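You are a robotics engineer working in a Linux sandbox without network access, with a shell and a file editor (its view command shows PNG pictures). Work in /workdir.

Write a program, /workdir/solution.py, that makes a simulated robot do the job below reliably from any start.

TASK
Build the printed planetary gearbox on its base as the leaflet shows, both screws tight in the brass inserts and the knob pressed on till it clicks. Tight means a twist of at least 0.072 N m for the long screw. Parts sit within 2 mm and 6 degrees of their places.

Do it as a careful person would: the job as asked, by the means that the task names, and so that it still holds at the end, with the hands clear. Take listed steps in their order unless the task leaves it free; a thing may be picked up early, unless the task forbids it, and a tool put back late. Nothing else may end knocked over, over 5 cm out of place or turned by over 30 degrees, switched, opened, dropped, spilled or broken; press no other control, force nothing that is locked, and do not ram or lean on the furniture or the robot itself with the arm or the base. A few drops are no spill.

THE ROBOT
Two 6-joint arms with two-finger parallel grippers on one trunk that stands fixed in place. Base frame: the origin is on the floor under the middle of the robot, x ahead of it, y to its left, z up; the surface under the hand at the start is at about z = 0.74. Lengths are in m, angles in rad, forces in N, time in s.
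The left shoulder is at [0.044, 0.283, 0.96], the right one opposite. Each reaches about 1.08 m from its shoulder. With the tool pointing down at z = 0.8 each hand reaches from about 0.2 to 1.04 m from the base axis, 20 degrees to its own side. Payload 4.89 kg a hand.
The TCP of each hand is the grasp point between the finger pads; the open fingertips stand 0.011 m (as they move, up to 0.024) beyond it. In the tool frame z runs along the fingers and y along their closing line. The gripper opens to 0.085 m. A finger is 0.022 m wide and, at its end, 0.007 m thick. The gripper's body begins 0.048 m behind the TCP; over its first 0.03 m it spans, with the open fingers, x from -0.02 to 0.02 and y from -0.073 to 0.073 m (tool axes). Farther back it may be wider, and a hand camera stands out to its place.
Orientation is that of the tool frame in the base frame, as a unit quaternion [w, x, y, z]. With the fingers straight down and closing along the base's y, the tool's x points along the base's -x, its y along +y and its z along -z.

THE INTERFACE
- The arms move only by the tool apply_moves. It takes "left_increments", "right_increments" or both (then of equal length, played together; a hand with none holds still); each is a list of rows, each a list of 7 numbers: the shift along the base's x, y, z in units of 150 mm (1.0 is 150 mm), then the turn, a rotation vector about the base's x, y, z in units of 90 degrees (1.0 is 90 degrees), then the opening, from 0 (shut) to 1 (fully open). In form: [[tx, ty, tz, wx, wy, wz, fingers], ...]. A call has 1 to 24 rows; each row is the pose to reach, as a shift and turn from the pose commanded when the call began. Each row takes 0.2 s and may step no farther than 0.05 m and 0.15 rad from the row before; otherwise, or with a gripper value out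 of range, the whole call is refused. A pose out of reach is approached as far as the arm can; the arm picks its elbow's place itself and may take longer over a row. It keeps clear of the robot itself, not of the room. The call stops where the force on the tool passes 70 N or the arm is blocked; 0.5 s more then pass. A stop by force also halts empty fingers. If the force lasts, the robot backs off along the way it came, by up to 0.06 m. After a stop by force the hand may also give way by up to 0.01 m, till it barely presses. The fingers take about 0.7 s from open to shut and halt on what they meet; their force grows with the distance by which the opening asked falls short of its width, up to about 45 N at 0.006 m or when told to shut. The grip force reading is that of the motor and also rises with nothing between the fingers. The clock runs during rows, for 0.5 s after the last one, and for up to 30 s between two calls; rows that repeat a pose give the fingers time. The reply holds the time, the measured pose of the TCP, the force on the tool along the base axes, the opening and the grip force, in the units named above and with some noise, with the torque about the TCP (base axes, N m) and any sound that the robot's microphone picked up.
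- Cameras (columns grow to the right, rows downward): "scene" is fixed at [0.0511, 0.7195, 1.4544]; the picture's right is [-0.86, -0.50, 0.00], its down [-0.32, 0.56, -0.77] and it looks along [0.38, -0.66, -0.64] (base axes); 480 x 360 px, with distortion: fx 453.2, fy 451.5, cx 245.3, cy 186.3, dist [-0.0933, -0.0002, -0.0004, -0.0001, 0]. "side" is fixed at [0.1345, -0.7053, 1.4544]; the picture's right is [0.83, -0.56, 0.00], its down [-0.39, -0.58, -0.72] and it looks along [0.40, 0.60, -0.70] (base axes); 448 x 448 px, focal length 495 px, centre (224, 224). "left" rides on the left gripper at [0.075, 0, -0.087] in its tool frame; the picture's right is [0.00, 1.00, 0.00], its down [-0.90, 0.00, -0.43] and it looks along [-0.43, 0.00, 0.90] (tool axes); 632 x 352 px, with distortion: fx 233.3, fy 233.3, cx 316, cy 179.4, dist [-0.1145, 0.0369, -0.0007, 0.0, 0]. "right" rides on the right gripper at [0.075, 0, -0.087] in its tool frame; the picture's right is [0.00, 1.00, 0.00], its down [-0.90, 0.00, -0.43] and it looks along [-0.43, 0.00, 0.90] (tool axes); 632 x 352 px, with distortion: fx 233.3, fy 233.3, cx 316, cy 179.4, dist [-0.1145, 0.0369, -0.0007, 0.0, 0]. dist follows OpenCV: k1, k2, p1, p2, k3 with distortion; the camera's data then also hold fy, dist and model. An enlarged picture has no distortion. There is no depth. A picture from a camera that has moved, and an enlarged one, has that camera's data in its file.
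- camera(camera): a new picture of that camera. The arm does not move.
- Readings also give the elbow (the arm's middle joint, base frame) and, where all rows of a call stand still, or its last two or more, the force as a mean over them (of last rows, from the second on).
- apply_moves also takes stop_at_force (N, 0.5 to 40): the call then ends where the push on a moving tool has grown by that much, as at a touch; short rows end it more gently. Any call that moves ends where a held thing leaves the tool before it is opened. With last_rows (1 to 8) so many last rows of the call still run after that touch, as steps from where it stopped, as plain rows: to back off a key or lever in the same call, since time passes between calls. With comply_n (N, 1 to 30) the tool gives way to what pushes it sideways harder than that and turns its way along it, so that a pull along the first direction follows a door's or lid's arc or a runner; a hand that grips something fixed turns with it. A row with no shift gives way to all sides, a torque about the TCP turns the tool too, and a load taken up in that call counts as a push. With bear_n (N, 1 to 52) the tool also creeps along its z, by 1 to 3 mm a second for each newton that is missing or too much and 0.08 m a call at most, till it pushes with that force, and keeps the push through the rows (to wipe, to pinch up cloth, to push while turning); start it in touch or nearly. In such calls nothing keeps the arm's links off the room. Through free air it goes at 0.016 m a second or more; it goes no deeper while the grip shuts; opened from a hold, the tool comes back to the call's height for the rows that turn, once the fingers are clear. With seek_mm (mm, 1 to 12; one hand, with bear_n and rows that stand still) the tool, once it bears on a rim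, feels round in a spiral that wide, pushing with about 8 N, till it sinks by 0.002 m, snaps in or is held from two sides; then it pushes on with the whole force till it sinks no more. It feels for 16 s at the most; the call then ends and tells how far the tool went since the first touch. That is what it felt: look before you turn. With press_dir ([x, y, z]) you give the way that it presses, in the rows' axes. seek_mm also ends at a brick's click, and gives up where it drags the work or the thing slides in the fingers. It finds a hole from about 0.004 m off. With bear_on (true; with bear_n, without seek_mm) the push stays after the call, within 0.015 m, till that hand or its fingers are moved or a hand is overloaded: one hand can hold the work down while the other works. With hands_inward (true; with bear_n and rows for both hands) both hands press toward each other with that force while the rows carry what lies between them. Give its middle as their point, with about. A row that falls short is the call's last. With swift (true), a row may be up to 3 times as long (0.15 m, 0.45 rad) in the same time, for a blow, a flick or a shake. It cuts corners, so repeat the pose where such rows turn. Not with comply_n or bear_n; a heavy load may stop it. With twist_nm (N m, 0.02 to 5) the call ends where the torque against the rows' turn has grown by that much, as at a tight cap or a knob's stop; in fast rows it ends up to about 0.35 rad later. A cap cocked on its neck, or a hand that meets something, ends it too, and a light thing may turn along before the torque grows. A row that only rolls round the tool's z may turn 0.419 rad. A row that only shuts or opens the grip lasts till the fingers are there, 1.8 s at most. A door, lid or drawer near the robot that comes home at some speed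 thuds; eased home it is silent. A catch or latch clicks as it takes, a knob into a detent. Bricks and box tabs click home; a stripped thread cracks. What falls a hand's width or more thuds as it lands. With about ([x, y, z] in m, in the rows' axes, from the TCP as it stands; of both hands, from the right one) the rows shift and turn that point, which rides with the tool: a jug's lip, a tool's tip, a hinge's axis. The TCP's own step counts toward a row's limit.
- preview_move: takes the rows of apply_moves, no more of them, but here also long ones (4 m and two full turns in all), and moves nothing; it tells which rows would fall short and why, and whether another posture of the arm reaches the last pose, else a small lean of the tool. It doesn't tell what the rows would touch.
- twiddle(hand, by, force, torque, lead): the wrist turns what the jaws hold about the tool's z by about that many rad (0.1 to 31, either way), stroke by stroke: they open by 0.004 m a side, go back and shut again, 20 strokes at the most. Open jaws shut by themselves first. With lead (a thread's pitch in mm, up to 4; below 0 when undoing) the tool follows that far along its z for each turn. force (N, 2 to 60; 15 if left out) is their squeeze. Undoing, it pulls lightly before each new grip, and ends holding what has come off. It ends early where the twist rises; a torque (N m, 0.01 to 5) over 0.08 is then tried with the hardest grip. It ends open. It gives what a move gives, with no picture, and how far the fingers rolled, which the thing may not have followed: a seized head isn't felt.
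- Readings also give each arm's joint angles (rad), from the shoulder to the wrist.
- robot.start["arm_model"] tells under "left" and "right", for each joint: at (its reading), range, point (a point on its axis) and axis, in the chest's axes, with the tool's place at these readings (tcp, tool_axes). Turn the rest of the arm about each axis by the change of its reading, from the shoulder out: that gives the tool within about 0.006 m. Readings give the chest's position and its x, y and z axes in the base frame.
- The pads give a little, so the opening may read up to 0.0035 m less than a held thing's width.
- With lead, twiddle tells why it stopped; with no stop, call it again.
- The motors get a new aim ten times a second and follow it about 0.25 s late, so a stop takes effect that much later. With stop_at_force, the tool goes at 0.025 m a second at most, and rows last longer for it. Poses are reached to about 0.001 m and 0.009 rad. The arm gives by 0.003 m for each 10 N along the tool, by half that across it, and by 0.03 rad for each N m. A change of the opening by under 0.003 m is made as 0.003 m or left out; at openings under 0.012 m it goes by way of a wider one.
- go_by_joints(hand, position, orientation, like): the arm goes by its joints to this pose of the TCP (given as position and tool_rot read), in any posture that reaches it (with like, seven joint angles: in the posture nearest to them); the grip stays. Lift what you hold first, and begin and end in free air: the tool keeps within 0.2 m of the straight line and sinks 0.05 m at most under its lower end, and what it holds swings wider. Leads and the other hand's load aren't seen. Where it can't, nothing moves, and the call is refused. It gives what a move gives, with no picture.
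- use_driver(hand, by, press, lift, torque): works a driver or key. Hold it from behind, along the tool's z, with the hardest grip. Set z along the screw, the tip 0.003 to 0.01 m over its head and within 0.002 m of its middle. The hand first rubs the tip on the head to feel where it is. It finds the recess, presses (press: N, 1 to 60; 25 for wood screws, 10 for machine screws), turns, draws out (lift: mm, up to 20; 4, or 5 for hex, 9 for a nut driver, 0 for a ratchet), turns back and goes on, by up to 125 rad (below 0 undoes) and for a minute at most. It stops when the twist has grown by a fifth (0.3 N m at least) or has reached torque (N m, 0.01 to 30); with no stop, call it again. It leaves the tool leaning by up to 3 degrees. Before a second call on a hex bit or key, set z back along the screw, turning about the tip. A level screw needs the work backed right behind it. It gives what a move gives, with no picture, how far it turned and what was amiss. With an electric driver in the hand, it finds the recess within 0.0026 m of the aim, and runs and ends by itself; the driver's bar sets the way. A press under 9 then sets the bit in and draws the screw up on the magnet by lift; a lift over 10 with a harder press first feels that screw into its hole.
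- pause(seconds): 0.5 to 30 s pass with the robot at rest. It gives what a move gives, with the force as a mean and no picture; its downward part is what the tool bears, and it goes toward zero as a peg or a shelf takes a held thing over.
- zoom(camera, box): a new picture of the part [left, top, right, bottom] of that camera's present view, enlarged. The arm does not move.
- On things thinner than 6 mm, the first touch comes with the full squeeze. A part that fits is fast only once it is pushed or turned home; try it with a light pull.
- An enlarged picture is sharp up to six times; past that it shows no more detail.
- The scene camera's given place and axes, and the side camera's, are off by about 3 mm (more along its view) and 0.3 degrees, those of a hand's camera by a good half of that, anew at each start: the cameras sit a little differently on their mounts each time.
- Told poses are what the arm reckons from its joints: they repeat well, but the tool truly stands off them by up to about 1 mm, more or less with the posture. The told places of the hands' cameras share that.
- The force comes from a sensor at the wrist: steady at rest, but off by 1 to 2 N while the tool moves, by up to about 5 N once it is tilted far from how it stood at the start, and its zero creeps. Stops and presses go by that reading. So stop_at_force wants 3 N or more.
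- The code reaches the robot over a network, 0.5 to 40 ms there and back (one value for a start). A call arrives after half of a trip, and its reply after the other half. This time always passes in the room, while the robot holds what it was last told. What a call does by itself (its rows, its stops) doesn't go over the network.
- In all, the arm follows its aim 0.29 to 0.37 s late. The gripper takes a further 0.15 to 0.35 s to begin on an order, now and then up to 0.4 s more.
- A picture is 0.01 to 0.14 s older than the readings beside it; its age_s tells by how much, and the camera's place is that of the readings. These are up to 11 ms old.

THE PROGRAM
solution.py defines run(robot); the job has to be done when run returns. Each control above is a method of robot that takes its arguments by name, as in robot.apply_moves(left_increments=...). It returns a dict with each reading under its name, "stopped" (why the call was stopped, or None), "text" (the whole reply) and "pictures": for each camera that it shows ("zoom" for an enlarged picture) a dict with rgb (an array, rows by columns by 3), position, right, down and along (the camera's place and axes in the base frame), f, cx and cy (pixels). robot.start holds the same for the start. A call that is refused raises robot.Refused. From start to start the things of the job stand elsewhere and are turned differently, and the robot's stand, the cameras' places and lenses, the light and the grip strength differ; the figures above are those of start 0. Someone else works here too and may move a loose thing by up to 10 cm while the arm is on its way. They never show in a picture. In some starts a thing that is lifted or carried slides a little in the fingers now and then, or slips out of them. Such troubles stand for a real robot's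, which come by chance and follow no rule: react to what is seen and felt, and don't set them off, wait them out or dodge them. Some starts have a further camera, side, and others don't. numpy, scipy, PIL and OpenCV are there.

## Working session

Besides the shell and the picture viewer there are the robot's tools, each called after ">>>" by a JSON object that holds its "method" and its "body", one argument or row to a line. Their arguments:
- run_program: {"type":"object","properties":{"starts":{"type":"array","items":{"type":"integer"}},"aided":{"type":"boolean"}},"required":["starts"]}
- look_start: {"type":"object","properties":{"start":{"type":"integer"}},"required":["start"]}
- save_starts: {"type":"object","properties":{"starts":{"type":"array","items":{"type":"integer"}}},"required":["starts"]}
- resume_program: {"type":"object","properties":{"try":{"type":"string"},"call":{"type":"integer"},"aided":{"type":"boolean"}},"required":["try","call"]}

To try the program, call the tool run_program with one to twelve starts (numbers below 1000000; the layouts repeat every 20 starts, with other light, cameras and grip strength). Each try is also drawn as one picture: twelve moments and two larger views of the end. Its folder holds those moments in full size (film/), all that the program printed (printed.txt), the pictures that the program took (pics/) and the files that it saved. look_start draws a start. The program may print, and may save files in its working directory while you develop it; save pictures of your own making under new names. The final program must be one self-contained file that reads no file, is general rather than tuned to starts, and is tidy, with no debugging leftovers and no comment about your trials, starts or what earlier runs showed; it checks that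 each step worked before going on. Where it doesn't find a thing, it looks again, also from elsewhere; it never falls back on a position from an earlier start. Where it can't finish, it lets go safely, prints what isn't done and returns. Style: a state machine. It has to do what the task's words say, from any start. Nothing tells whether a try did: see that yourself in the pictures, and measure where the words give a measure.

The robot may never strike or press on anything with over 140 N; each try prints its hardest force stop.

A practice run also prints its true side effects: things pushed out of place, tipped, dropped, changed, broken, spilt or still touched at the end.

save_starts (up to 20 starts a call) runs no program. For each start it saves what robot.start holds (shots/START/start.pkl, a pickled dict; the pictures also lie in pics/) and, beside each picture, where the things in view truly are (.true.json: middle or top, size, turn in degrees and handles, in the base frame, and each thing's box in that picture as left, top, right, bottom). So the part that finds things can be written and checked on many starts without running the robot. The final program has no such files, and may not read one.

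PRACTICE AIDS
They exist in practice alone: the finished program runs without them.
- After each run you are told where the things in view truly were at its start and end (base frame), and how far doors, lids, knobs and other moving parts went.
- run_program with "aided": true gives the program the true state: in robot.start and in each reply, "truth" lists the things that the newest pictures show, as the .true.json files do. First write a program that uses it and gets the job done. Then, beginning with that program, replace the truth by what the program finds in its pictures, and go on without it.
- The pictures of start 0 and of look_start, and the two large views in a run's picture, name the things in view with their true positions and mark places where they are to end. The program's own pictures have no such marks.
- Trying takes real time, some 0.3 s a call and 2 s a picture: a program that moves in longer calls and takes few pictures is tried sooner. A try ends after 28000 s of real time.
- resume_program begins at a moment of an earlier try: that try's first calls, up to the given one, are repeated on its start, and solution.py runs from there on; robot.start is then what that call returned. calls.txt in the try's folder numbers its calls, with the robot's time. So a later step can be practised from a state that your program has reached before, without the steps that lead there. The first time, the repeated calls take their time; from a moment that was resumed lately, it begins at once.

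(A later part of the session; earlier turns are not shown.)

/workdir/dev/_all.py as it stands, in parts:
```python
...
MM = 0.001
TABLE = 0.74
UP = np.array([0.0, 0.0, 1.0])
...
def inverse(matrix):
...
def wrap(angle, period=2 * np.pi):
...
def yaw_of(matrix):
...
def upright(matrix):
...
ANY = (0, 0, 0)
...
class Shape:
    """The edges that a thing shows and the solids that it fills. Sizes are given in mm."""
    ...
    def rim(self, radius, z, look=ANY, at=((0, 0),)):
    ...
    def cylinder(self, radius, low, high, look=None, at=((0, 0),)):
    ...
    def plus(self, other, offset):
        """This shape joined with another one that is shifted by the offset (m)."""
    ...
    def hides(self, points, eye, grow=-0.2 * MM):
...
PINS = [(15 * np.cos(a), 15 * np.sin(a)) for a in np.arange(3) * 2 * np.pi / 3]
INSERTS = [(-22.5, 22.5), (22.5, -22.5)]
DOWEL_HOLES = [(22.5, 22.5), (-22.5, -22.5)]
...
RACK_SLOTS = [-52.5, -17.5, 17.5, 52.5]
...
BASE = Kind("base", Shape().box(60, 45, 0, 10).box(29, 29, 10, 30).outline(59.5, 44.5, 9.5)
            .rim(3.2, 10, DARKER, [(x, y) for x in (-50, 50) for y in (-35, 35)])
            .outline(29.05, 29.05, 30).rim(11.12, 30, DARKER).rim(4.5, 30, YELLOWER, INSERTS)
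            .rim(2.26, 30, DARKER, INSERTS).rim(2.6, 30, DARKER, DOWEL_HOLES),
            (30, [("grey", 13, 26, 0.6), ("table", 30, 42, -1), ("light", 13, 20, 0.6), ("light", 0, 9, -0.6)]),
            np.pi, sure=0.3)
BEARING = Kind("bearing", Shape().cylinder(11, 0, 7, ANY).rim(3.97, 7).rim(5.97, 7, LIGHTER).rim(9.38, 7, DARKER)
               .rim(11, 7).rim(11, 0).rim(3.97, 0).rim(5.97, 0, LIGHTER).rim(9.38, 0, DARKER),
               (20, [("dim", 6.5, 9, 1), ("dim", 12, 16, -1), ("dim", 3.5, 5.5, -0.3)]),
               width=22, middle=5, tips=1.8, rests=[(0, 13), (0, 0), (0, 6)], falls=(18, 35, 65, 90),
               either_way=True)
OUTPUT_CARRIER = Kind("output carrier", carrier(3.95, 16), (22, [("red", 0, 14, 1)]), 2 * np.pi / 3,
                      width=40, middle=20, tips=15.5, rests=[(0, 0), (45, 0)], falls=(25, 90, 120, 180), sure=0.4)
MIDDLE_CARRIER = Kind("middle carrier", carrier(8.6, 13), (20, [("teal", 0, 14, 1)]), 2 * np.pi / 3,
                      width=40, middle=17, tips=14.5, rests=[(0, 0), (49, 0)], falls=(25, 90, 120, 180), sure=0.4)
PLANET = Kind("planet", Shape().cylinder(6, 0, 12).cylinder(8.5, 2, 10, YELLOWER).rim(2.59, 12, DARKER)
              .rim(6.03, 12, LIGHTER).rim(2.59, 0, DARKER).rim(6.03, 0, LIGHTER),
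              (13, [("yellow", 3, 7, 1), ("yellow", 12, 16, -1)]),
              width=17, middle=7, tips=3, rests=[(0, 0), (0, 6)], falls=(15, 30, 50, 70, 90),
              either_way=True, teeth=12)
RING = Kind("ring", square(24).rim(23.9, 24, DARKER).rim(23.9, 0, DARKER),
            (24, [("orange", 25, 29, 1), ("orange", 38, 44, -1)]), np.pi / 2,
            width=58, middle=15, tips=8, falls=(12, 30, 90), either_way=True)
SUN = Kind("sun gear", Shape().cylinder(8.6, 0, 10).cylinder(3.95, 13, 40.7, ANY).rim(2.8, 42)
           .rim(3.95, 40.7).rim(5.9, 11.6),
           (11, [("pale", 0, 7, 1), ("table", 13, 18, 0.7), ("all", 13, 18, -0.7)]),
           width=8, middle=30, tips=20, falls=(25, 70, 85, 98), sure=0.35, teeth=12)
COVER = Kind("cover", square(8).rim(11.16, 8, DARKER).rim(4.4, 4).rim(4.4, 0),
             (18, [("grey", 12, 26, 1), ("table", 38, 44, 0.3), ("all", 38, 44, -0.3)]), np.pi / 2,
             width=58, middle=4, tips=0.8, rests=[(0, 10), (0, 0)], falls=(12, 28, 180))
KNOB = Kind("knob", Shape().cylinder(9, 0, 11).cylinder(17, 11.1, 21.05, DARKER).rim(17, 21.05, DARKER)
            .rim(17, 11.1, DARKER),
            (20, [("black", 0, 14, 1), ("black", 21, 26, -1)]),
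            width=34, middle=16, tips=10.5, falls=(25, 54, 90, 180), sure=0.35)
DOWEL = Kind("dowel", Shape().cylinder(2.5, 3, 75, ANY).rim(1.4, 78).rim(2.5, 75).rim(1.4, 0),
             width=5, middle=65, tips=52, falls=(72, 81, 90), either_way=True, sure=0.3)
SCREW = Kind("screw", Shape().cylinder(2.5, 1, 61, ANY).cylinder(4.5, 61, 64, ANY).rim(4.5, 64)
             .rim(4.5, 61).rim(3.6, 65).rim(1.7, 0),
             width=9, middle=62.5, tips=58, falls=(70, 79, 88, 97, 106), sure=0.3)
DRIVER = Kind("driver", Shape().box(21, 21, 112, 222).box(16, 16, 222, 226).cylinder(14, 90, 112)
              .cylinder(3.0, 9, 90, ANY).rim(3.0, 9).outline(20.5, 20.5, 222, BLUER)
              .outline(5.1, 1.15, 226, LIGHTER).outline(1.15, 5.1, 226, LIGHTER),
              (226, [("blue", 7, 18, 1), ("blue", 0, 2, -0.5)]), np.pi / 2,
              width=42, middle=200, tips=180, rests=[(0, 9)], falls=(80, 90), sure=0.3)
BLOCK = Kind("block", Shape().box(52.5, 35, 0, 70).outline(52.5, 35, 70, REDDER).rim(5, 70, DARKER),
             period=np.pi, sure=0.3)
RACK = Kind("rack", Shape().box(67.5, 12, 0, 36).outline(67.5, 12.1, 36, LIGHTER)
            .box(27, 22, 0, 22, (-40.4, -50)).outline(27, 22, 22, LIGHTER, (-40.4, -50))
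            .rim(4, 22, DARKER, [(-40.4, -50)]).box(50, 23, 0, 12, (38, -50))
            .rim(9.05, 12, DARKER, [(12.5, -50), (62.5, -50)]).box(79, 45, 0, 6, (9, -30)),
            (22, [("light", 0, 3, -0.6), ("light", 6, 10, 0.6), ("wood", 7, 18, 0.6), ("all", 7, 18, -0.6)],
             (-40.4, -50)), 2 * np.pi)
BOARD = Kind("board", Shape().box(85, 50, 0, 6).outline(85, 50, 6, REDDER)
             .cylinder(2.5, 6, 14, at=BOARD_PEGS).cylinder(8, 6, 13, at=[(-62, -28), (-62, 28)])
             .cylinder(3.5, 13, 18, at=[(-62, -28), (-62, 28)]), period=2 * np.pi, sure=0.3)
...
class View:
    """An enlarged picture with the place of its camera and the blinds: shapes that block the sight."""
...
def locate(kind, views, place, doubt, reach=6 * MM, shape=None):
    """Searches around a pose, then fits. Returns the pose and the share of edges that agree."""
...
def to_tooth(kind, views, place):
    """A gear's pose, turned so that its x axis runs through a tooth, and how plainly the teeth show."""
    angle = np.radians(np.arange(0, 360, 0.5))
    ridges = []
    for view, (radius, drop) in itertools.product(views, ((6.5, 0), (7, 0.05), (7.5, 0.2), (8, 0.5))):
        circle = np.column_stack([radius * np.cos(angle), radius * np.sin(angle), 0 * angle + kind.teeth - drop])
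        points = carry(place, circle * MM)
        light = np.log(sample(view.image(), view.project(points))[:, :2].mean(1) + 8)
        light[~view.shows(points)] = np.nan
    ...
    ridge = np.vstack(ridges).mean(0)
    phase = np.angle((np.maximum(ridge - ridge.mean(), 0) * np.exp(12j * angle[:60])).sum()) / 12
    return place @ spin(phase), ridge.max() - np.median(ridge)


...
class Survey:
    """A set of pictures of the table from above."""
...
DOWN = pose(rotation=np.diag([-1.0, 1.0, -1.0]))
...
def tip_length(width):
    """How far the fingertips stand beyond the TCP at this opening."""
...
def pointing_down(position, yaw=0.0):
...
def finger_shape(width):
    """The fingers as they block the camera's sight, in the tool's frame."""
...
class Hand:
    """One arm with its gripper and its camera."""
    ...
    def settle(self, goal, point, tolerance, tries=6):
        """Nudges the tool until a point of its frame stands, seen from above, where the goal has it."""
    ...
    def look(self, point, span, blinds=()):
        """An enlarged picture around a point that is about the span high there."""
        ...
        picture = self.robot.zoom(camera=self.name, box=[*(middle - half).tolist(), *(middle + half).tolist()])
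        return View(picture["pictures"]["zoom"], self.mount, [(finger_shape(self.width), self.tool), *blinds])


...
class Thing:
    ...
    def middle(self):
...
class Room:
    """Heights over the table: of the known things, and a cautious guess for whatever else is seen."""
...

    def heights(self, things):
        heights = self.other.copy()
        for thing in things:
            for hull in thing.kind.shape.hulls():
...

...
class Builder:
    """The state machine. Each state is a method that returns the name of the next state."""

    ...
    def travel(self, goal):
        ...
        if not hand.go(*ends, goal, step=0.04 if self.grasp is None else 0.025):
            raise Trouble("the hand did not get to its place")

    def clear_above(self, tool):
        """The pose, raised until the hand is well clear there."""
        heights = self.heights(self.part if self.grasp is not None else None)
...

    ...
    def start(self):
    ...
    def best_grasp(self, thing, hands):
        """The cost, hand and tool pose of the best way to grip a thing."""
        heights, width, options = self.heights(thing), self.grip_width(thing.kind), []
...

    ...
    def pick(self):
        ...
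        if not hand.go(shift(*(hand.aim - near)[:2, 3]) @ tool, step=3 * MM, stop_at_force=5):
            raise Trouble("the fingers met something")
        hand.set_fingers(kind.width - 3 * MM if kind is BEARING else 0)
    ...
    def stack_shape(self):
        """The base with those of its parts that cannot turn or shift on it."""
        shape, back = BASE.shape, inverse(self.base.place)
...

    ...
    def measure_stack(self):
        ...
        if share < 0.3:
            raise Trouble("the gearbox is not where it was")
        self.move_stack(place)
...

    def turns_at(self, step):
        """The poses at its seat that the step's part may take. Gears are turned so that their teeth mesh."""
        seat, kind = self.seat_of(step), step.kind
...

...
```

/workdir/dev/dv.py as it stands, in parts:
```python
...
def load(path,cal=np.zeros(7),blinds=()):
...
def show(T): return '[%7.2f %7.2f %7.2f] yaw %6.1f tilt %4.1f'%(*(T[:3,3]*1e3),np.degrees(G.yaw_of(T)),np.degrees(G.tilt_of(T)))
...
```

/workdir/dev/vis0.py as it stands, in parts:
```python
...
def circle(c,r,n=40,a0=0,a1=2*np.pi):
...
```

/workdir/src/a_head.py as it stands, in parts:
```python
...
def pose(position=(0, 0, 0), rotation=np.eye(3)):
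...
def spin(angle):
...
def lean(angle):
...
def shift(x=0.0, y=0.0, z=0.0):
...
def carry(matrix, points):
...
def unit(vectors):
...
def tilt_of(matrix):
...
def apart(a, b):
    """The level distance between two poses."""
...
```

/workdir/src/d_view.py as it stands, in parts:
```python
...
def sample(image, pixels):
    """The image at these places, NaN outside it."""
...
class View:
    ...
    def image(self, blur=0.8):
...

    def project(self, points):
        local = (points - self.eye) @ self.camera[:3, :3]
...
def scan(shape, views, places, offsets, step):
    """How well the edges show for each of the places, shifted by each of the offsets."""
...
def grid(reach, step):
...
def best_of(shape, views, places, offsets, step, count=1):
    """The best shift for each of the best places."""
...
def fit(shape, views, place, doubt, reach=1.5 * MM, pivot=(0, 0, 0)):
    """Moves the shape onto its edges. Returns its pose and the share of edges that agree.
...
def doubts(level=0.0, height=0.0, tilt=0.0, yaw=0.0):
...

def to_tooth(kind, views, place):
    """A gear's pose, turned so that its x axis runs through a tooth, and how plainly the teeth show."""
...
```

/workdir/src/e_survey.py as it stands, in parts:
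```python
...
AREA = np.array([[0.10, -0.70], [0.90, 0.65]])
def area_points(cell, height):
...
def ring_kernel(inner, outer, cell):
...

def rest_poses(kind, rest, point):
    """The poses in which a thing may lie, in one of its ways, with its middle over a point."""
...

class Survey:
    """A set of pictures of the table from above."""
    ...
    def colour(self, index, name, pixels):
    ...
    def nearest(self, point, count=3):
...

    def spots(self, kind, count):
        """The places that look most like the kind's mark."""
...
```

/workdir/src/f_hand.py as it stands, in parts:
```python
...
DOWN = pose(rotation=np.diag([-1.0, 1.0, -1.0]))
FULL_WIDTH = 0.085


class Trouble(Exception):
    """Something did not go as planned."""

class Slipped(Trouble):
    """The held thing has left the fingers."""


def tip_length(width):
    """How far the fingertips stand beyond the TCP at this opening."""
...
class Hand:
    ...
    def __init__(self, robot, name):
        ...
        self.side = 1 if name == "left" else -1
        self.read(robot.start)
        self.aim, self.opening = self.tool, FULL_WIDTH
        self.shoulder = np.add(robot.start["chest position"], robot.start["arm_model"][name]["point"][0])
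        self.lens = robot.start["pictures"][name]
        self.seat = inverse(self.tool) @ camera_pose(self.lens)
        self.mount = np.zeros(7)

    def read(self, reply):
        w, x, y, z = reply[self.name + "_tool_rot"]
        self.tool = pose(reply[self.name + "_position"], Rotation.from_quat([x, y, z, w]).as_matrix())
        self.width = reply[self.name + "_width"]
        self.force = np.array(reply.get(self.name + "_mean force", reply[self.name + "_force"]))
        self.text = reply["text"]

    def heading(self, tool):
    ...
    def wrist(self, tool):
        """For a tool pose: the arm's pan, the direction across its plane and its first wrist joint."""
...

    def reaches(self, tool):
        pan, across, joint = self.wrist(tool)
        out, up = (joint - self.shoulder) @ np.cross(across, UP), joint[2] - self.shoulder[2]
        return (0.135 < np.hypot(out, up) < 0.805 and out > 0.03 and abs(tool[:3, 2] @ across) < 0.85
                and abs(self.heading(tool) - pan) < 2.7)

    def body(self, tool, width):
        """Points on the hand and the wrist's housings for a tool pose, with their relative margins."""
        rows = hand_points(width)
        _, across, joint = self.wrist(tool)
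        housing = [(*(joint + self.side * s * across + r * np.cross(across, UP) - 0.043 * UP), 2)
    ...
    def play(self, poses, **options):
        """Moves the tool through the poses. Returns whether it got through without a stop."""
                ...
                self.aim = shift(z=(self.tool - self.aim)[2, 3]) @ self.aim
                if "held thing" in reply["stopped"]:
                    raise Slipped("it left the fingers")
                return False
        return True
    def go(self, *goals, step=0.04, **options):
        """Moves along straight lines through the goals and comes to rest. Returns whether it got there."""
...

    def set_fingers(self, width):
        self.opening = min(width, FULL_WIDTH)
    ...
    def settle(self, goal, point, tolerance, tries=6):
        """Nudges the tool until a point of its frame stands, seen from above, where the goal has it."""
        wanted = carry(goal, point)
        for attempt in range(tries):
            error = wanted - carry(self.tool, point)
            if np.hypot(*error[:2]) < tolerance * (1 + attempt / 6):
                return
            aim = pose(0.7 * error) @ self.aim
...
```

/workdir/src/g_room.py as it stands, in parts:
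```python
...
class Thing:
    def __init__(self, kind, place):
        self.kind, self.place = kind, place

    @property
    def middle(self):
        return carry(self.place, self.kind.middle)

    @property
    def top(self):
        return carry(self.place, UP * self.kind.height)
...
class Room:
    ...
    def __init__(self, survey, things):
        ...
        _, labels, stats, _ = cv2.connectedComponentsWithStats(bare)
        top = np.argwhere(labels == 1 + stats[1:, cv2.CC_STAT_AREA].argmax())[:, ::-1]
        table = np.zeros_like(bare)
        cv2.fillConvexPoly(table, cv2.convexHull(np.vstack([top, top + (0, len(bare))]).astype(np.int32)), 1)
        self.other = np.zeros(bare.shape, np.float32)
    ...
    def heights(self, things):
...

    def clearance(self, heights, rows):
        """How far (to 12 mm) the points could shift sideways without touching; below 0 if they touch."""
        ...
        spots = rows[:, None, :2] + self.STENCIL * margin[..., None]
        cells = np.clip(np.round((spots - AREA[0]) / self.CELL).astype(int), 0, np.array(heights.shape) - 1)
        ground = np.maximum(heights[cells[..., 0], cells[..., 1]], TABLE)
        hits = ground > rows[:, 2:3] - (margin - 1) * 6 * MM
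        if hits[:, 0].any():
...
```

```bash
cd /workdir; python - <<'E'
def sub(f,a,b):
    s=open(f).read(); assert s.count(a)==1,(f,a,s.count(a)); open(f,'w').write(s.replace(a,b))
f='src/d_view.py'
sub(f,'''def to_tooth(''','''def rest_poses(kind, tilt, ground, point, pivot):
    """The poses in which a thing may lie, tilted so (degrees) on a ground (mm), with its pivot over a point."""
    step = np.clip(6 * MM / kind.size, 0.06, 0.35)
    headings = np.arange(0, 2 * np.pi, step) if tilt % 180 else [0]
    spins = np.arange(0, kind.period - 1e-6, 0.5 if tilt % 180 else min(step, 0.15)) if kind.period else [0]
    if tilt == 90 and kind.period == np.pi / 2:
        spins = [0]
    places = [shift(*point[:2]) @ spin(heading) @ lean(np.radians(tilt)) @ spin(angle) @ pose(-pivot)
              for heading in headings for angle in spins]
    return [shift(z=TABLE + ground * MM - carry(place, kind.hull)[:, 2].min()) @ place for place in places]


def rummage(kind, views, point, grounds):
    """Finds a thing that lies near a point in whatever way. Returns its pose and the share of edges that agree."""
    centre, starts = UP * kind.height / 2, []
    reach = np.clip(0.35 * kind.size, 12 * MM, 22 * MM)
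    for tilt, ground in {*kind.rests, *itertools.product((0, *kind.falls), grounds)}:
        places = rest_poses(kind, tilt, ground, point, centre)
        starts += best_of(kind.shape, views, places, grid(reach, reach / 7), reach / 7, 2)
    starts = [best_of(kind.shape, views, [start], grid(5 * MM, MM), MM)[0] for start in starts]
    scores = scan(kind.shape, views, starts, np.zeros((1, 3)), MM)[:, 0]
    fits = [fit(kind.shape, views, starts[i], doubts(5, 5, 0.2, 0.2), 3 * MM, centre) for i in np.argsort(-scores)[:8]]
    place = max(fits, key=lambda result: result[1])[0]
    return fit(kind.shape, views, place, doubts(5, 5, 0.2, 0.2), 1.5 * MM, centre)


def to_tooth(''')
f='src/e_survey.py'
s=open(f).read()
a=s.index('def rest_poses'); b=s.index('class Survey:')
s=s[:a]+s[b:]
a=s.index('    def spots(self')
s=s[:a]+'''    def peaks(self, maps, points, count, least, spacing):
        """The strongest places of maps over the table, one map for each picture. Two must show a place."""
        strength = np.sort(maps, axis=0)[-2:].mean(0)
        peaks, least = [], max(least, 0.3 * strength.max())
        while len(peaks) < count and strength.max() > least:
            row, column = np.unravel_index(strength.argmax(), strength.shape)
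            peaks.append((points[row, column], strength.max()))
            cv2.circle(strength, (int(column), int(row)), int(spacing / self.CELL), 0, -1)
        return peaks

    def spots(self, kind, count):
        """The places that look most like the kind's mark."""
        height, rings = kind.mark[:2]
        points = area_points(self.CELL, TABLE + height * MM)
        marks = []
        for index, view in enumerate(self.views):
            pixels, mark = view.project(points), 0
            for name, inner, outer, weight in rings:
                seen = self.colour(index, name, pixels)
                kernel = ring_kernel(inner * MM, outer * MM, self.CELL)
                mark = mark + weight * cv2.filter2D(np.nan_to_num(seen), -1, kernel)
            marks.append(np.where(np.isnan(seen), 0, mark))
        return self.peaks(marks, points, count, 0.12, max(12 * MM, kind.width / 2))

    def changes(self, earlier, kind, known, count):
        """The places that show edges which the earlier survey lacks, away from the places known to differ."""
        points = area_points(self.CELL, TABLE + 6 * MM)
        maps = []
        for views in zip(self.views, earlier.views):
            new, old = (sample(view.edginess(), view.project(points)) for view in views)
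            gain = np.nan_to_num(new - 1.3 * cv2.dilate(np.nan_to_num(old, nan=9), np.ones((3, 3))))
            gain = np.clip(gain, 0, 0.25) * ~known(points)
            maps.append(cv2.GaussianBlur(gain, (0, 0), max(kind.size / 4, 6 * MM) / self.CELL))
        return self.peaks(maps, points, count, 0.002, max(15 * MM, kind.size / 2))

    def measure(self, kind, poses, reach=4.5 * MM):
        """The pose near one of these that suits the pictures best, and the share of edges that agree."""
        views = self.nearest(carry(poses[0], UP * kind.height))
        if not views:
            return poses[0], 0.0
        doubt = doubts(5, 2, 0.2 if tilt_of(poses[0]) > 0.1 else 0, 0.2 if kind.period else 0)
        starts = best_of(kind.shape, views, poses, grid(reach, 1.5 * MM), 1.5 * MM, 2)
        return max((fit(kind.shape, views, start, doubt, 2.5 * MM, pivot=kind.middle) for start in starts),
                   key=lambda result: result[1])

    def find(self, kind, count=1):
        """The likeliest poses of things of a kind as they are laid out, the best first."""
        pivot = np.r_[kind.mark[2], 0] * MM if len(kind.mark) > 2 else kind.middle
        found = []
        for spot, mark in self.spots(kind, count + (11 if kind is BASE else 4)):
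            best, merit = None, -1.0
            for tilt, ground in kind.rests:
                if not (tilt and merit > 0.45):
                    place, share = self.measure(kind, rest_poses(kind, tilt, ground, spot, pivot))
                    if share > merit:
                        best, merit = place, share
            found.append((best, merit + 0.4 * min(mark, 1)))
        kept = []
        for place, merit in sorted(found, key=lambda result: -result[1]):
            if merit > 0.25 and all(apart(place, other) > 12 * MM for other in kept):
                kept.append(place)
        return kept[:count]


'''
open(f,'w').write(s)
sub('src/d_view.py','''    def project(self, points):''','''    def edginess(self):
        tones = np.log(self.image() + 12)
        slopes = [cv2.Sobel(tones, -1, *order, scale=0.25) for order in ((1, 0), (0, 1))]
        return np.hypot(*slopes).max(-1)

    def project(self, points):''')
f='src/f_hand.py'
sub(f,'''class Slipped(Trouble):
    """The held thing has left the fingers."""


''','')
sub(f,'''        self.read(robot.start)
        self.aim, self.opening = self.tool, FULL_WIDTH
''','''        self.load = self.grasp = None   # the thing that is held, and its pose in the tool's frame
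        self.heard = ""
        self.read(robot.start)
        self.aim, self.opening = self.tool, FULL_WIDTH
''')
sub(f,'''        self.mount = np.zeros(7)

''','''        self.mount = np.zeros(7)

    @property
    def held(self):
        return self.tool @ self.grasp

''')
sub(f,'''        self.text = reply["text"]
''','''        self.heard += str(reply.get("heard") or "")
        if self.load and (self.width < self.opening + 1.5 * MM or "held thing" in (reply.get("stopped") or "")):
            self.load.place, self.load.lost = self.held, True
            self.load = self.grasp = None
            self.aim = self.tool
            raise Trouble("it slipped out of the fingers")
''')
s=open(f).read()
a=s.index('    def reaches(self'); b=s.index('    def body(self')
s=s[:a]+'''    def reaches(self, tool):
        """Whether the arm gets to a pose, clear of the trunk and of the other arm in its parking place."""
        _, across, joint = self.wrist(tool)
        out, up = (joint - self.shoulder) @ np.cross(across, UP), joint[2] - self.shoulder[2]
        roll = np.arccos(np.clip(-tool[:3, 0] @ unit(np.cross(tool[:3, 2], across)), -1, 1))
        x, y, _ = carry(tool, [(0, 0, 0), (0, 0, -0.242)]).T
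        return (0.155 < np.hypot(out, up) < 0.805 and out > 0.06 and abs(tool[:3, 2] @ across) < 0.85 and roll < 2.7
                and x.min() > 0.19 and (-self.side * y < 0.21 + np.maximum(x - 0.3, 0)).all())

'''+s[b:]
open(f,'w').write(s)
sub(f,'''        """Points on the hand and the wrist's housings for a tool pose, with their relative margins."""''','''        """Points on the hand and on the wrist's housings for a tool pose, with their relative margins."""''')
sub(f,'''                if "held thing" in reply["stopped"]:
                    raise Slipped("it left the fingers")
''','')
sub(f,'''    def set_fingers(self, width):''','''    def rise(self, height, step=0.02):
        return self.go(shift(z=height) @ self.aim, step=step)

    def bear(self, force, rows=8, **options):
        """Lets the tool creep down until it pushes with the force."""
        self.play([self.aim] * rows, bear_n=force, press_dir=[0, 0, -1], **options)
        self.aim = shift(z=-GIVE * max(self.force[2], 0)) @ self.tool

    def set_fingers(self, width):''')
sub(f,'''FULL_WIDTH = 0.085
''','''FULL_WIDTH = 0.085
GIVE = 0.3 * MM   # for each newton along the tool
''')
sub(f,'''        wanted = carry(goal, point)
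        for attempt in range(tries):
            error = wanted - carry(self.tool, point)
            if np.hypot(*error[:2]) < tolerance * (1 + attempt / 6):
''','''        wanted, rest = carry(goal, point), self.force[2]
        for attempt in range(tries):
            error = wanted - carry(self.tool, point)
            if np.hypot(*error[:2]) < tolerance * (1 + attempt / 6) or max(rest, self.force[2]) > 5:
''')
sub(f,"wanted, rest = carry(goal, point), self.force[2]","wanted = carry(goal, point)")
sub(f,"max(rest, self.force[2]) > 5","error[2] < -1.8 * MM")
f='src/g_room.py'
sub(f,'''        self.kind, self.place = kind, place
''','''        self.kind, self.place = kind, place
        self.lost = False
''')
sub(f,'''    @property
    def top(self):''','''    @property
    def centre(self):
        return carry(self.place, UP * self.kind.height / 2)

    @property
    def top(self):''')
sub(f,'''        top = np.argwhere(labels == 1 + stats[1:, cv2.CC_STAT_AREA].argmax())[:, ::-1]
        table = np.zeros_like(bare)
''','''        self.bare = (labels == 1 + stats[1:, cv2.CC_STAT_AREA].argmax()).astype(np.uint8)
        top = np.vstack(cv2.findContours(self.bare, cv2.RETR_EXTERNAL, cv2.CHAIN_APPROX_SIMPLE)[0])[:, 0]
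        table = np.zeros_like(bare)
''')
sub(f,'''    def clearance(self''','''    def cells(self, points):
        cells = np.round((points[..., :2] - AREA[0]) / self.CELL).astype(int)
        return tuple(np.moveaxis(np.clip(cells, 0, np.array(self.other.shape) - 1), -1, 0))

    def free_spot(self, heights, near):
        """A point on the bare table, far from everything on it and close to the given one."""
        points = area_points(self.CELL, TABLE)
        room = cv2.distanceTransform(self.bare & (heights < TABLE), cv2.DIST_L2, 3) * self.CELL
        merit = np.minimum(room, 0.07) - 0.1 * np.linalg.norm(points[..., :2] - near, axis=-1)
        return points[np.unravel_index(merit.argmax(), merit.shape)]

    def clearance(self''')
sub(f,'''        cells = np.clip(np.round((spots - AREA[0]) / self.CELL).astype(int), 0, np.array(heights.shape) - 1)
        ground = np.maximum(heights[cells[..., 0], cells[..., 1]], TABLE)
''','''        ground = np.maximum(heights[self.cells(spots)], TABLE)
''')
E
grep -n "heard\|mean force" -r runs/018_start8/log.txt | head -3; grep -rn "mean" runs/020_start0/log.txt | head -2; python -c "
import pickle; d=pickle.load(open('/workdir/shots/0/start.pkl','rb')); print(list(d))"
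```

```text
530:left_mean force: [0.5, -1.31, -0.63]
539:right_mean force: [-0.52, 0.58, 0.73]
554:left_mean force: [0.5, -1.26, -0.7]
['stopped', 'text', 't', 'left_position', 'left_tool_rot', 'left_force', 'left_torque', 'left_width', 'left_finger_force', 'left_joint angles', 'left_elbow', 'right_position', 'right_tool_rot', 'right_force', 'right_torque', 'right_width', 'right_finger_force', 'right_joint angles', 'right_elbow', 'chest position', 'chest axes', 'pictures', 'arm_model']
```

```bash
cd /workdir; rm src/h_build.py; cat > src/h_steps.py <<'E'
# ---------------------------------------------------------------- the leaflet

class Step:
    """One part to build in. Heights are in mm.

    seat: how high its lower end stands over the table when it is home
    entry: how far above its seat it may first touch
    slack: how far above its seat it is in far enough to be let go
    spot: where it stands on the base, or the number of a carrier's pin
    twist: how far (rad) it may be turned to and fro to make it go in
    press: the force (N) that pushes it home
    """

    def __init__(self, name, kind, seat, entry, slack, spot=(0, 0), twist=0.0, press=0.0):
        self.name, self.kind, self.spot, self.twist, self.press = name, kind, spot, twist, press
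        self.seat, self.entry, self.slack = seat * MM, entry * MM, slack * MM


def planets(stage, seat):
    return [Step(f"planet {pin + 1} of stage {stage}", PLANET, seat, 11, 6, pin) for pin in range(3)]


STEPS = [
    Step("the bearing in the base", BEARING, 26, 4, 2.9, press=15),
    Step("the output carrier", OUTPUT_CARRIER, 17, 16, 5),
    *planets(1, 41),
    *(Step(f"dowel {n + 1}", DOWEL, 10, 20, 11, spot) for n, spot in enumerate(DOWEL_HOLES)),
    Step("the lower ring", RING, 30, 58, 5, twist=0.02),
    Step("the middle carrier", MIDDLE_CARRIER, 41, 12, 6, twist=0.25),
    *planets(2, 62),
    Step("the upper ring", RING, 54, 34, 5, twist=0.02),
    Step("the sun gear", SUN, 62, 12, 6, twist=0.25),
    Step("the cover", COVER, 78, 26, 2, twist=0.02),
    Step("the bearing in the cover", BEARING, 82, 22, 2.9, press=15),
    *(Step(f"screw {n + 1}", SCREW, 29, 57, 20, spot) for n, spot in enumerate(INSERTS)),
    Step("the screws tightened and the driver back in its block", DRIVER, 0, 64, 10),
    Step("the knob", KNOB, 93, 11, 6, press=38),
]


E
cat > src/i_bench.py <<'E'
# ---------------------------------------------------------------- the workbench

SURVEY_STATIONS = [(x, y) for x, way in ((0.575, 1), (0.335, -1)) for y in (-0.48, -0.25, 0.0, 0.2)[::way]]
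CARRIERS = (OUTPUT_CARRIER, MIDDLE_CARRIER)


class Bench:
    """What is known about the table, how it is found out, and the ways of the hands over it."""

    def __init__(self, robot):
        self.robot = robot
        self.left, self.right = Hand(robot, "left"), Hand(robot, "right")
        self.hand = self.left
        self.base = self.room = self.first_survey = None
        self.fixtures = {}   # the rack, the board and the driver's block
        self.loose = []      # the driver, and the parts that wait to be built in
        self.built = []      # parts that are home

    def things(self):
        return [self.base, *self.fixtures.values(), *self.loose, *self.built]

    def last(self, *kinds):
        return next(thing for thing in reversed(self.built) if thing.kind in kinds)

    def heights(self, without=None):
        away = (without, self.right.load, self.left.load)
        return self.room.heights([thing for thing in self.things() if thing not in away])

    # ------------------------------------------------------------ getting about

    def is_clear(self, heights, hand, tool):
        rows = hand.body(tool, max(hand.width, hand.opening))
        if hand.load:
            held = carry(tool @ hand.grasp, hand.load.kind.hull)
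            rows = np.vstack([rows, np.column_stack([held, np.full(len(held), 3)])])
        return self.room.clearance(heights, rows) >= 8 * MM

    def travel(self, hand, goal):
        """Takes a hand up, across and down to a pose, as low as is clear of everything."""
        heights, lowest, ways = self.heights(), max(hand.aim[2, 3], goal[2, 3]), []
        for level in [lowest, *np.arange(lowest + 0.02, 1.2, 0.02)]:
            ends = [shift(z=level - end[2, 3]) @ end for end in (hand.aim, goal)]
            line = hand.line(*ends, 0.02)
            if all(self.is_clear(heights, hand, tool) for tool in [ends[0], *line]):
                ways.append(ends)
                if all(map(hand.reaches, line)):
                    ways = [ends]
                    break
        if not hand.go(*(ways[0] if ways else ends), goal, step=0.025 if hand.load else 0.04):
            raise Trouble("the hand did not get to its place")

    def clear_above(self, hand, tool):
        """The pose, raised until the hand is well clear there."""
        heights = self.heights()
        while tool[2, 3] < 1.15 and not self.is_clear(heights, hand, tool):
            tool = shift(z=0.01) @ tool
        return tool

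    def look_at(self, point, yaw, span, back=0.075, blinds=()):
        """A picture of a point from above, with the tool that far back from it if the arm gets there."""
        hand, height = self.hand, max(point[2] + 0.085, 0.86)
        tools = [self.clear_above(hand, pointing_down((*point[:2], height), yaw) @ shift(x, y))
                 for x, y in ((-back, 0), (-0.04, 0.05), (-0.04, -0.05), (0, 0.06), (0, -0.06), (0.04, 0))]
        tools += [self.clear_above(hand, pointing_down((point[0] + x, point[1], height + 0.04))) for x in (0.08, 0.13)]
        costs = [(not hand.reaches(tool), tool[2, 3] + 0.05 * (i > 0) + 0.002 * i) for i, tool in enumerate(tools)]
        self.travel(hand, tools[costs.index(min(costs))])
        return hand.look(point, span, blinds)

    def park(self, hand):
        raised = shift(z=max(1.13 - hand.aim[2, 3], 0)) @ hand.aim
        hand.go(raised, pointing_down((0.35, 0.68 * hand.side, 1.15)))

    def use(self, hand):
        if hand is not self.hand:
            self.park(self.hand)
            self.hand = hand

    # ------------------------------------------------------------ learning the table

    def take_survey(self, aside=0.0):
        self.use(self.right)
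        hand, views = self.right, []
        hand.opening = FULL_WIDTH
        hand.rise(1.12 - hand.aim[2, 3], 0.04)
        for x, y in np.add(SURVEY_STATIONS, (0.4 * aside, -aside)):
            hand.go(pointing_down((x, y, 1.12)))
            views.append(hand.look(np.array([x + 0.006, y, TABLE]), 0.43))
        return Survey(views)

    def find_fixtures(self, survey):
        """Notes where the rack, the driver's block and the board are. What stands on them goes with them."""
        guesses = {RACK: survey.find(RACK)}
        guesses[BLOCK] = [shift(*place[:2, 3], TABLE) @ spin(angle)
                          for place in survey.find(DRIVER) for angle in np.arange(0, np.pi, 0.06)]
        guesses[BOARD] = [shift(*place[:2, 3], TABLE) @ spin(angle) @ shift(62 * MM, side * 28 * MM)
                          for place in survey.find(BEARING) for angle in np.arange(0, 2 * np.pi, 0.05)
                          for side in (-1, 1)]
        for kind, poses in guesses.items():
            known = self.fixtures.get(kind)
            stays = survey.measure(kind, [known.place])[1] if known else -1
            place, share = survey.measure(kind, poses, 3 * MM) if poses else (None, -1)
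            if share > stays + 0.1 and known is None:
                self.fixtures[kind] = Thing(kind, place)
            elif share > stays + 0.1 and apart(place, known.place) > 4 * MM:
                for thing in self.loose:
                    if kind.shape.hides(thing.centre[None] + UP * 0.3, thing.centre - UP * 0.3):
                        thing.place = place @ inverse(known.place) @ thing.place
                known.place = place

    def find_parts(self, survey):
        for kind in (BEARING, *CARRIERS, PLANET, RING, SUN, COVER, KNOB, DRIVER):
            count = sum(step.kind is kind for step in STEPS)
            self.loose += [Thing(kind, place) for place in survey.find(kind, count)]
        self.loose += [Thing(kind, self.fixtures[RACK].place @ shift(x * MM, 0, 6 * MM))
                       for kind, x in zip((DOWEL, DOWEL, SCREW, SCREW), RACK_SLOTS)]

    def calibrate(self, hand):
        """Finds out how a hand's camera truly sits, from views of the bare base."""
        self.use(hand)
        top, views = self.base.top, []
        for yaw, back, height in ((0, -0.075, 0.13), (0, 0.02, 0.09), (0.7, 0, 0.18), (1.4, -0.06, 0.1), (-1, 0, 0.1)):
            self.travel(hand, self.clear_above(hand, pointing_down(top + UP * height, -hand.side * yaw) @ shift(back)))
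            views.append(hand.look(top, 0.1))
        mount, place = calibrate(views, BASE.shape, shift(z=TABLE - self.base.place[2, 3]) @ self.base.place)
        if fit(BASE.shape, views, place, doubts(0.1, 0.1))[1] < 0.5:
            raise Trouble("the base is not where it was")
        hand.mount, self.base.place = mount, place

    def inspect(self, kind, point):
        """Looks closely for a thing that lies near a point. Returns its pose and the share of edges that agree."""
        over = pointing_down((point[0] + 0.075, point[1], 0.9))
        self.use(self.right if self.right.reaches(over) or point[1] < 0 else self.left)
        self.hand.opening = FULL_WIDTH
        heights = self.heights()
        around = heights[self.room.cells(point + grid(kind.size / 2, 4 * MM))]
        levels, counts = np.unique(np.round((np.maximum(around, TABLE) - TABLE) / MM), return_counts=True)
        grounds = [level for level in levels[np.argsort(-counts)[:2]] if level < 110] or [0]
        target = np.r_[point[:2], TABLE + grounds[0] * MM + kind.width / 2]
        views = [self.look_at(target, yaw * self.hand.side, 1.3 * kind.size + 0.05, back)
                 for yaw, back in ((0, 0.075), (-0.6, 0.0), (0.9, 0.01))]
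        return rummage(kind, views, target, grounds)

    def hunt(self, part, aside):
        """Finds a part that is not where it was known to be. Returns whether that worked."""
        kind, found = part.kind, []
        others = [thing for thing in self.things() if thing.kind is kind and thing is not part]

        def is_new(point):
            return all(np.linalg.norm(point[:2] - thing.centre[:2]) > kind.width / 2 + 2 * MM
                       or abs(point[2] - thing.centre[2]) > max(kind.height, 20 * MM) for thing in others)

        def try_at(point):
            place, share = self.inspect(kind, point)
            if share > kind.sure and is_new(carry(place, UP * kind.height / 2)):
                found.append((share, place))
                return share > 0.62
            return False

        def is_known(points):
            return cv2.dilate(self.room.heights([self.base], known_only=True)[self.room.cells(points)],
                              np.ones((9, 9))) > 0

        last_seen = part.centre
        self.loose.remove(part)
        try:
            if try_at(last_seen):
                survey = None
            else:
                survey = self.take_survey(aside)
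                self.find_fixtures(survey)
                points = [point for point, _ in survey.changes(self.first_survey, kind, is_known, 6)] * (aside == 0)
                if kind.mark:
                    points = [carry(place, UP * kind.height / 2) for place in survey.find(kind, 8)][:3] + points
                points = [point for point in points if is_new(point)]
                any(map(try_at, points + [self.base.top]))
        finally:
            self.loose.append(part)
        if found:
            part.place, part.lost = max(found, key=lambda result: result[0])[1], False
        if survey:
            self.room = Room(survey, self.things())
        return bool(found)

    # ------------------------------------------------------------ the gearbox

    def stack_shape(self):
        """The base with those of its parts that cannot turn or shift on it."""
        shape, back = BASE.shape, inverse(self.base.place)
        for thing in self.built:
            offset = carry(back, thing.place[:3, 3])
            if thing.kind in (BEARING, RING, COVER):
                shape = shape.plus(thing.kind.shape, offset * UP)
            elif thing.kind in CARRIERS:
                shape = shape.plus(Shape().cylinder(23, 16, 35), offset * UP)
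        return shape

    def stack_top(self):
        return max((thing.top for thing in (self.base, *self.built) if thing.kind in (BASE, RING, COVER)),
                   key=lambda point: point[2])

    def move_stack(self, place):
        change = place @ inverse(self.base.place)
        for thing in (self.base, *self.built):
            thing.place = change @ thing.place

    def measure_stack(self, hand):
        """Looks at the gearbox and brings its pose up to date. Returns the picture."""
        view = hand.look(self.stack_top(), 0.1)
        place, share = locate(BASE, [view], self.base.place, doubts(3, 0.1, 0, 0.02), shape=self.stack_shape())
        if share < BASE.sure:
            self.base.lost = True
            raise Trouble("the gearbox is not where it was")
        self.move_stack(place)
        return view

    def find_stack(self):
        """Looks for the gearbox from high up, all round where it was."""
        hand, shape, views = self.hand, self.stack_shape(), []
        for y in (-0.04, 0.04):
            self.travel(hand, self.clear_above(hand, shift(0.12, y, 0.17) @ pointing_down(self.stack_top())))
            views.append(hand.look(self.stack_top(), 0.36))
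        places = [self.base.place @ spin(angle) for angle in np.arange(-1.5, 1.6, 0.1)]
        starts = best_of(shape, views, places, grid(0.12, 4 * MM), 4 * MM, 3)
        place, share = max((locate(BASE, views, start, doubts(5, 0.1, 0, 0.08), shape=shape) for start in starts),
                           key=lambda result: result[1])
        if share < BASE.sure:
            raise Trouble("the gearbox is not to be seen")
        self.move_stack(place)
        self.base.lost = False


E
cat > src/j_build.py <<'E'
# ---------------------------------------------------------------- the job

HOVER = 0.075
TOOTH = np.pi / 6
BIT = UP * 5 * MM          # the bit's point in the driver's frame
SCREW_HEAD = Shape().cylinder(4.5, 61, 64, ANY).rim(4.5, 64).rim(3.6, 65)
PATIENCE = 9               # troubles in one step before the job is given up


def cramp(room):
    """The cost of having only that much room."""
    return 12 * MM / room if room > 0 else 25 - room / MM


def grip_styles(kind):
    """The ways in which the pads may lie on a thing, the plainest first: cost, and the tool in the thing's frame."""
    full, styles = kind.middle[2] - kind.tips, []
    for angle in np.arange(-24, 25) * 0.125:
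        margins = [0.011] + [margin for margin in (0.007, 0.0045, 0.003, 0.0016) if angle]
        for margin, side in {(margin, side * (margin < 0.011)) for margin in margins for side in (-1, 1)}:
            depth = full if margin == 0.011 else min(full, margin)
            tool = pose(kind.middle) @ lean(angle) @ DOWN @ shift(side * (0.011 - margin), 0, depth - tip_length(kind.width))
            corners = carry(tool, [(x, 0, tip_length(kind.width)) for x in (-0.011, 0.011)])
            beyond = max(kind.tips - corners[:, 2].min(), 0)
            styles.append((10 * abs(angle) + 0.6 * beyond / MM + 0.5 * (0.011 / margin - 1), tool))
    return sorted(styles, key=lambda style: style[0])


class Builder(Bench):
    """The state machine. Each state is a method that returns the name of the next state."""

    def __init__(self, robot):
        super().__init__(robot)
        self.index = 0
        self.troubles = 0
        self.part = None       # the thing being worked with
        self.approach = None   # the tool pose that grips it
        self.goal = None       # its pose when it is home
        self.early = 0.0       # how far above that the hand has to let it go
        self.entrance = None   # its pose just before it goes in
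        self.failed = []       # tool poses that did not work
        self.tight = []        # screws that are tight
        self.steadying = False

    @property
    def step(self):
        return STEPS[self.index]

    def run(self, state="survey"):
        while state:
            try:
                state = getattr(self, state)()
            except (Trouble, self.robot.Refused) as trouble:
                print(f"{self.step.name}: {trouble}")
                self.troubles += 1
                state = "recover" if self.troubles < PATIENCE else "give_up"

    # ------------------------------------------------------------ learning the table

    def survey(self):
        self.right.rise(max(1.12 - self.right.aim[2, 3], 0), 0.04)
        survey = self.take_survey(0.03 * (self.troubles % 3))
        self.fixtures, self.loose = {}, []
        bases = survey.find(BASE)
        self.find_fixtures(survey)
        if not bases or len(self.fixtures) < 3:
            raise Trouble("the base or a stand of the kit is not to be seen")
        self.base = Thing(BASE, bases[0])
        self.find_parts(survey)
        self.room = Room(survey, self.things())
        for hand in (self.right, self.left):
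            self.calibrate(hand)
        self.first_survey = survey
        return "choose"

    def search(self):
        if not self.hunt(self.part, 0.04 * (self.troubles % 2 == 0)):
            raise Trouble("it is not to be seen")
        return "choose"

    # ------------------------------------------------------------ taking a part

    def grip_width(self, kind):
        return max(kind.width + (12 if kind.period else 8) * MM, 14 * MM)

    def frames(self, thing):
        """The thing's pose, turned about its axis in the ways in which the jaws can close on it."""
        kind, place = thing.kind, thing.place
        if kind is DRIVER and tilt_of(place) < 0.5:
            return [place @ spin(angle) for angle in np.arange(4) * np.pi / 2 if abs((place @ spin(angle))[1, 0]) > 0.6]
        if kind.period == np.pi / 2:
            frames = [place @ spin(angle) for angle in np.arange(4) * np.pi / 2]
        else:
            level = np.arctan2(place[2, 1], place[2, 0]) if tilt_of(place) > 0.01 else 0
            frames = [place @ spin(level + angle) for angle in np.arange(24) * np.pi / 12]
        return [frame for frame in frames if abs(frame[2, 1]) < 0.4]

    def best_grasp(self, thing, hands, near=None):
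        """The cost, hand and tool pose of the best way to grip a thing."""
        heights, width, frames = self.heights(thing), self.grip_width(thing.kind), self.frames(thing)
        best = np.inf, None, None
        for style_cost, style in grip_styles(thing.kind):
            if style_cost > best[0]:
                break
            for frame, hand in itertools.product(frames, hands):
                tool = frame @ style
                cost = style_cost + 10 * abs(frame[2, 1]) + 2 * (hand is not self.hand) + (hand is self.left)
                if tool[2, 2] > -0.45 or cost > best[0]:
                    continue
                cost += 0.5 * abs(hand.heading(tool) + 0.3 * hand.side)
                cost += 6 * sum(np.linalg.norm(tool - other) < 0.5 and apart(tool, other) < 0.03 for other in self.failed)
                cost += 0 if near is None else 8 * np.linalg.norm(tool - near)
                if cost < best[0] and hand.reaches(tool) and hand.reaches(tool @ shift(z=-HOVER)):
                    cost += cramp(min(self.room.clearance(heights, hand.body(tool @ shift(z=-back), opening))
                                      for back, opening in ((0, width), (0.015, width), (0.04, width))))
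                    best = min(best, (cost, hand, tool), key=lambda option: option[0])
        return best

    def choose(self):
        if self.index == len(STEPS):
            return "finish"
        kind = self.step.kind
        parts = [thing for thing in self.loose if thing.kind is kind]
        if not parts:
            parts = [Thing(kind, shift(0.45, -0.2, TABLE))]
            parts[0].lost = True
            self.loose += parts
        self.part = next((thing for thing in parts if thing.lost), None)
        if self.part:
            return "search"
        plans, hands = [], [self.right] if kind is DRIVER else [self.left, self.right]
        for thing in parts:
            flips = kind.either_way and tilt_of(thing.place) > 1.2
            for thing.place in [thing.place] + [thing.place @ shift(z=kind.height) @ lean(np.pi)] * flips:
                plans.append((*self.best_grasp(thing, hands), thing, thing.place))
        _, hand, self.approach, self.part, self.part.place = min(plans, key=lambda plan: plan[0])
        if hand is None:
            raise Trouble("no hand reaches it")
        self.use(hand)
        return "pick"

    def measure_part(self):
        """Measures the part from above and from where the hand will come."""
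        hand, part, kind = self.hand, self.part, self.part.kind
        in_hole = not kind.stands and tilt_of(part.place) < 0.2
        blinds = [thing.blind for thing in (self.base, *self.built, self.fixtures[RACK])] * in_hole
        span = 1.4 * (kind.width if tilt_of(part.place) < 0.2 else kind.size) + 0.03
        views = [self.look_at(part.top if in_hole else part.centre, hand.heading(self.approach), span, blinds=blinds)]
        self.travel(hand, self.approach @ shift(z=-HOVER))
        views.append(hand.look(part.middle, span + kind.height / 3, blinds))
        doubt = doubts(5, 3, 0.01 if in_hole else 0.3, 0.1 if kind.period or tilt_of(part.place) > 0.2 else 0)
        place, share = locate(kind, views, part.place, doubt)
        if share < kind.sure:
            part.lost = True
            raise Trouble("it is not where it was")
        part.place = upright(place @ pose(kind.middle)) @ pose(-kind.middle) if tilt_of(place) < 0.1 else place
        if kind.teeth:
            part.place = to_tooth(kind, views, part.place)

    def pick(self):
        hand, part, kind = self.hand, self.part, self.part.kind
        hand.opening = self.grip_width(kind)
        self.failed.append(self.approach)
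        self.measure_part()
        self.failed.pop()
        tool = self.best_grasp(part, [hand], self.approach)[2]
        if tool is None:
            raise Trouble("the hand does not reach it")
        self.failed.append(tool)
        hull = carry(inverse(tool) @ part.place, kind.hull)
        near = tool @ shift(z=-min(tip_length(kind.width) - hull[:, 2].min() + 4 * MM, HOVER))
        hand.go(near)
        hand.settle(near, UP * tip_length(kind.width), 0.5 * MM)
        if not hand.go(shift(*(hand.aim - near)[:2, 3]) @ tool, step=3 * MM, stop_at_force=5):
            if np.linalg.norm((hand.tool - tool)[:3, 3]) > 1.8 * MM:
                raise Trouble("the fingers met something")
        hand.set_fingers(kind.width - 3 * MM if kind is BEARING else 0)
        if not max(kind.width - 4 * MM, hand.opening + 1.5 * MM) < hand.width < kind.width + 2 * MM:
            part.lost = True
            raise Trouble("the fingers did not close on it")
        self.failed.pop()
        hand.load, hand.grasp = part, inverse(hand.tool) @ part.place
        hand.grasp[1, 3] -= carry(hand.grasp, kind.middle)[1]
        hand.rise(0.04 if kind.stands else 0.075, 8 * MM)
        self.measure_grasp()
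        return "carry"

    def measure_grasp(self):
        """Measures how the part sits in the fingers; it may have slid or turned in them."""
        hand, kind = self.hand, self.part.kind
        held = hand.held
        if kind is DRIVER:
            views = [hand.look(carry(held, UP * z), span) for z, span in ((0.215, 0.075), (0.03, 0.06))]
        else:
            views = [hand.look(carry(held, UP * kind.height / 2), kind.width * 1.1 + kind.height * 0.7 + 0.02)]
        turned = 0.1 if kind.period or tilt_of(held) > 0.2 else 0
        place, share = fit(kind.shape, views, held, doubts(0.6, 4, 0.03, turned), pivot=kind.middle)
        if share < 0.65:
            grip = hand.tool @ pose(carry(hand.grasp, kind.middle))
            places = [grip @ lean(angle) @ inverse(grip) @ held for angle in np.arange(-12, 13) * 0.04]
            slides = np.array([(x, 0, z) for x in range(-9, 10) for z in range(-12, 19)]) * MM @ hand.tool[:3, :3].T
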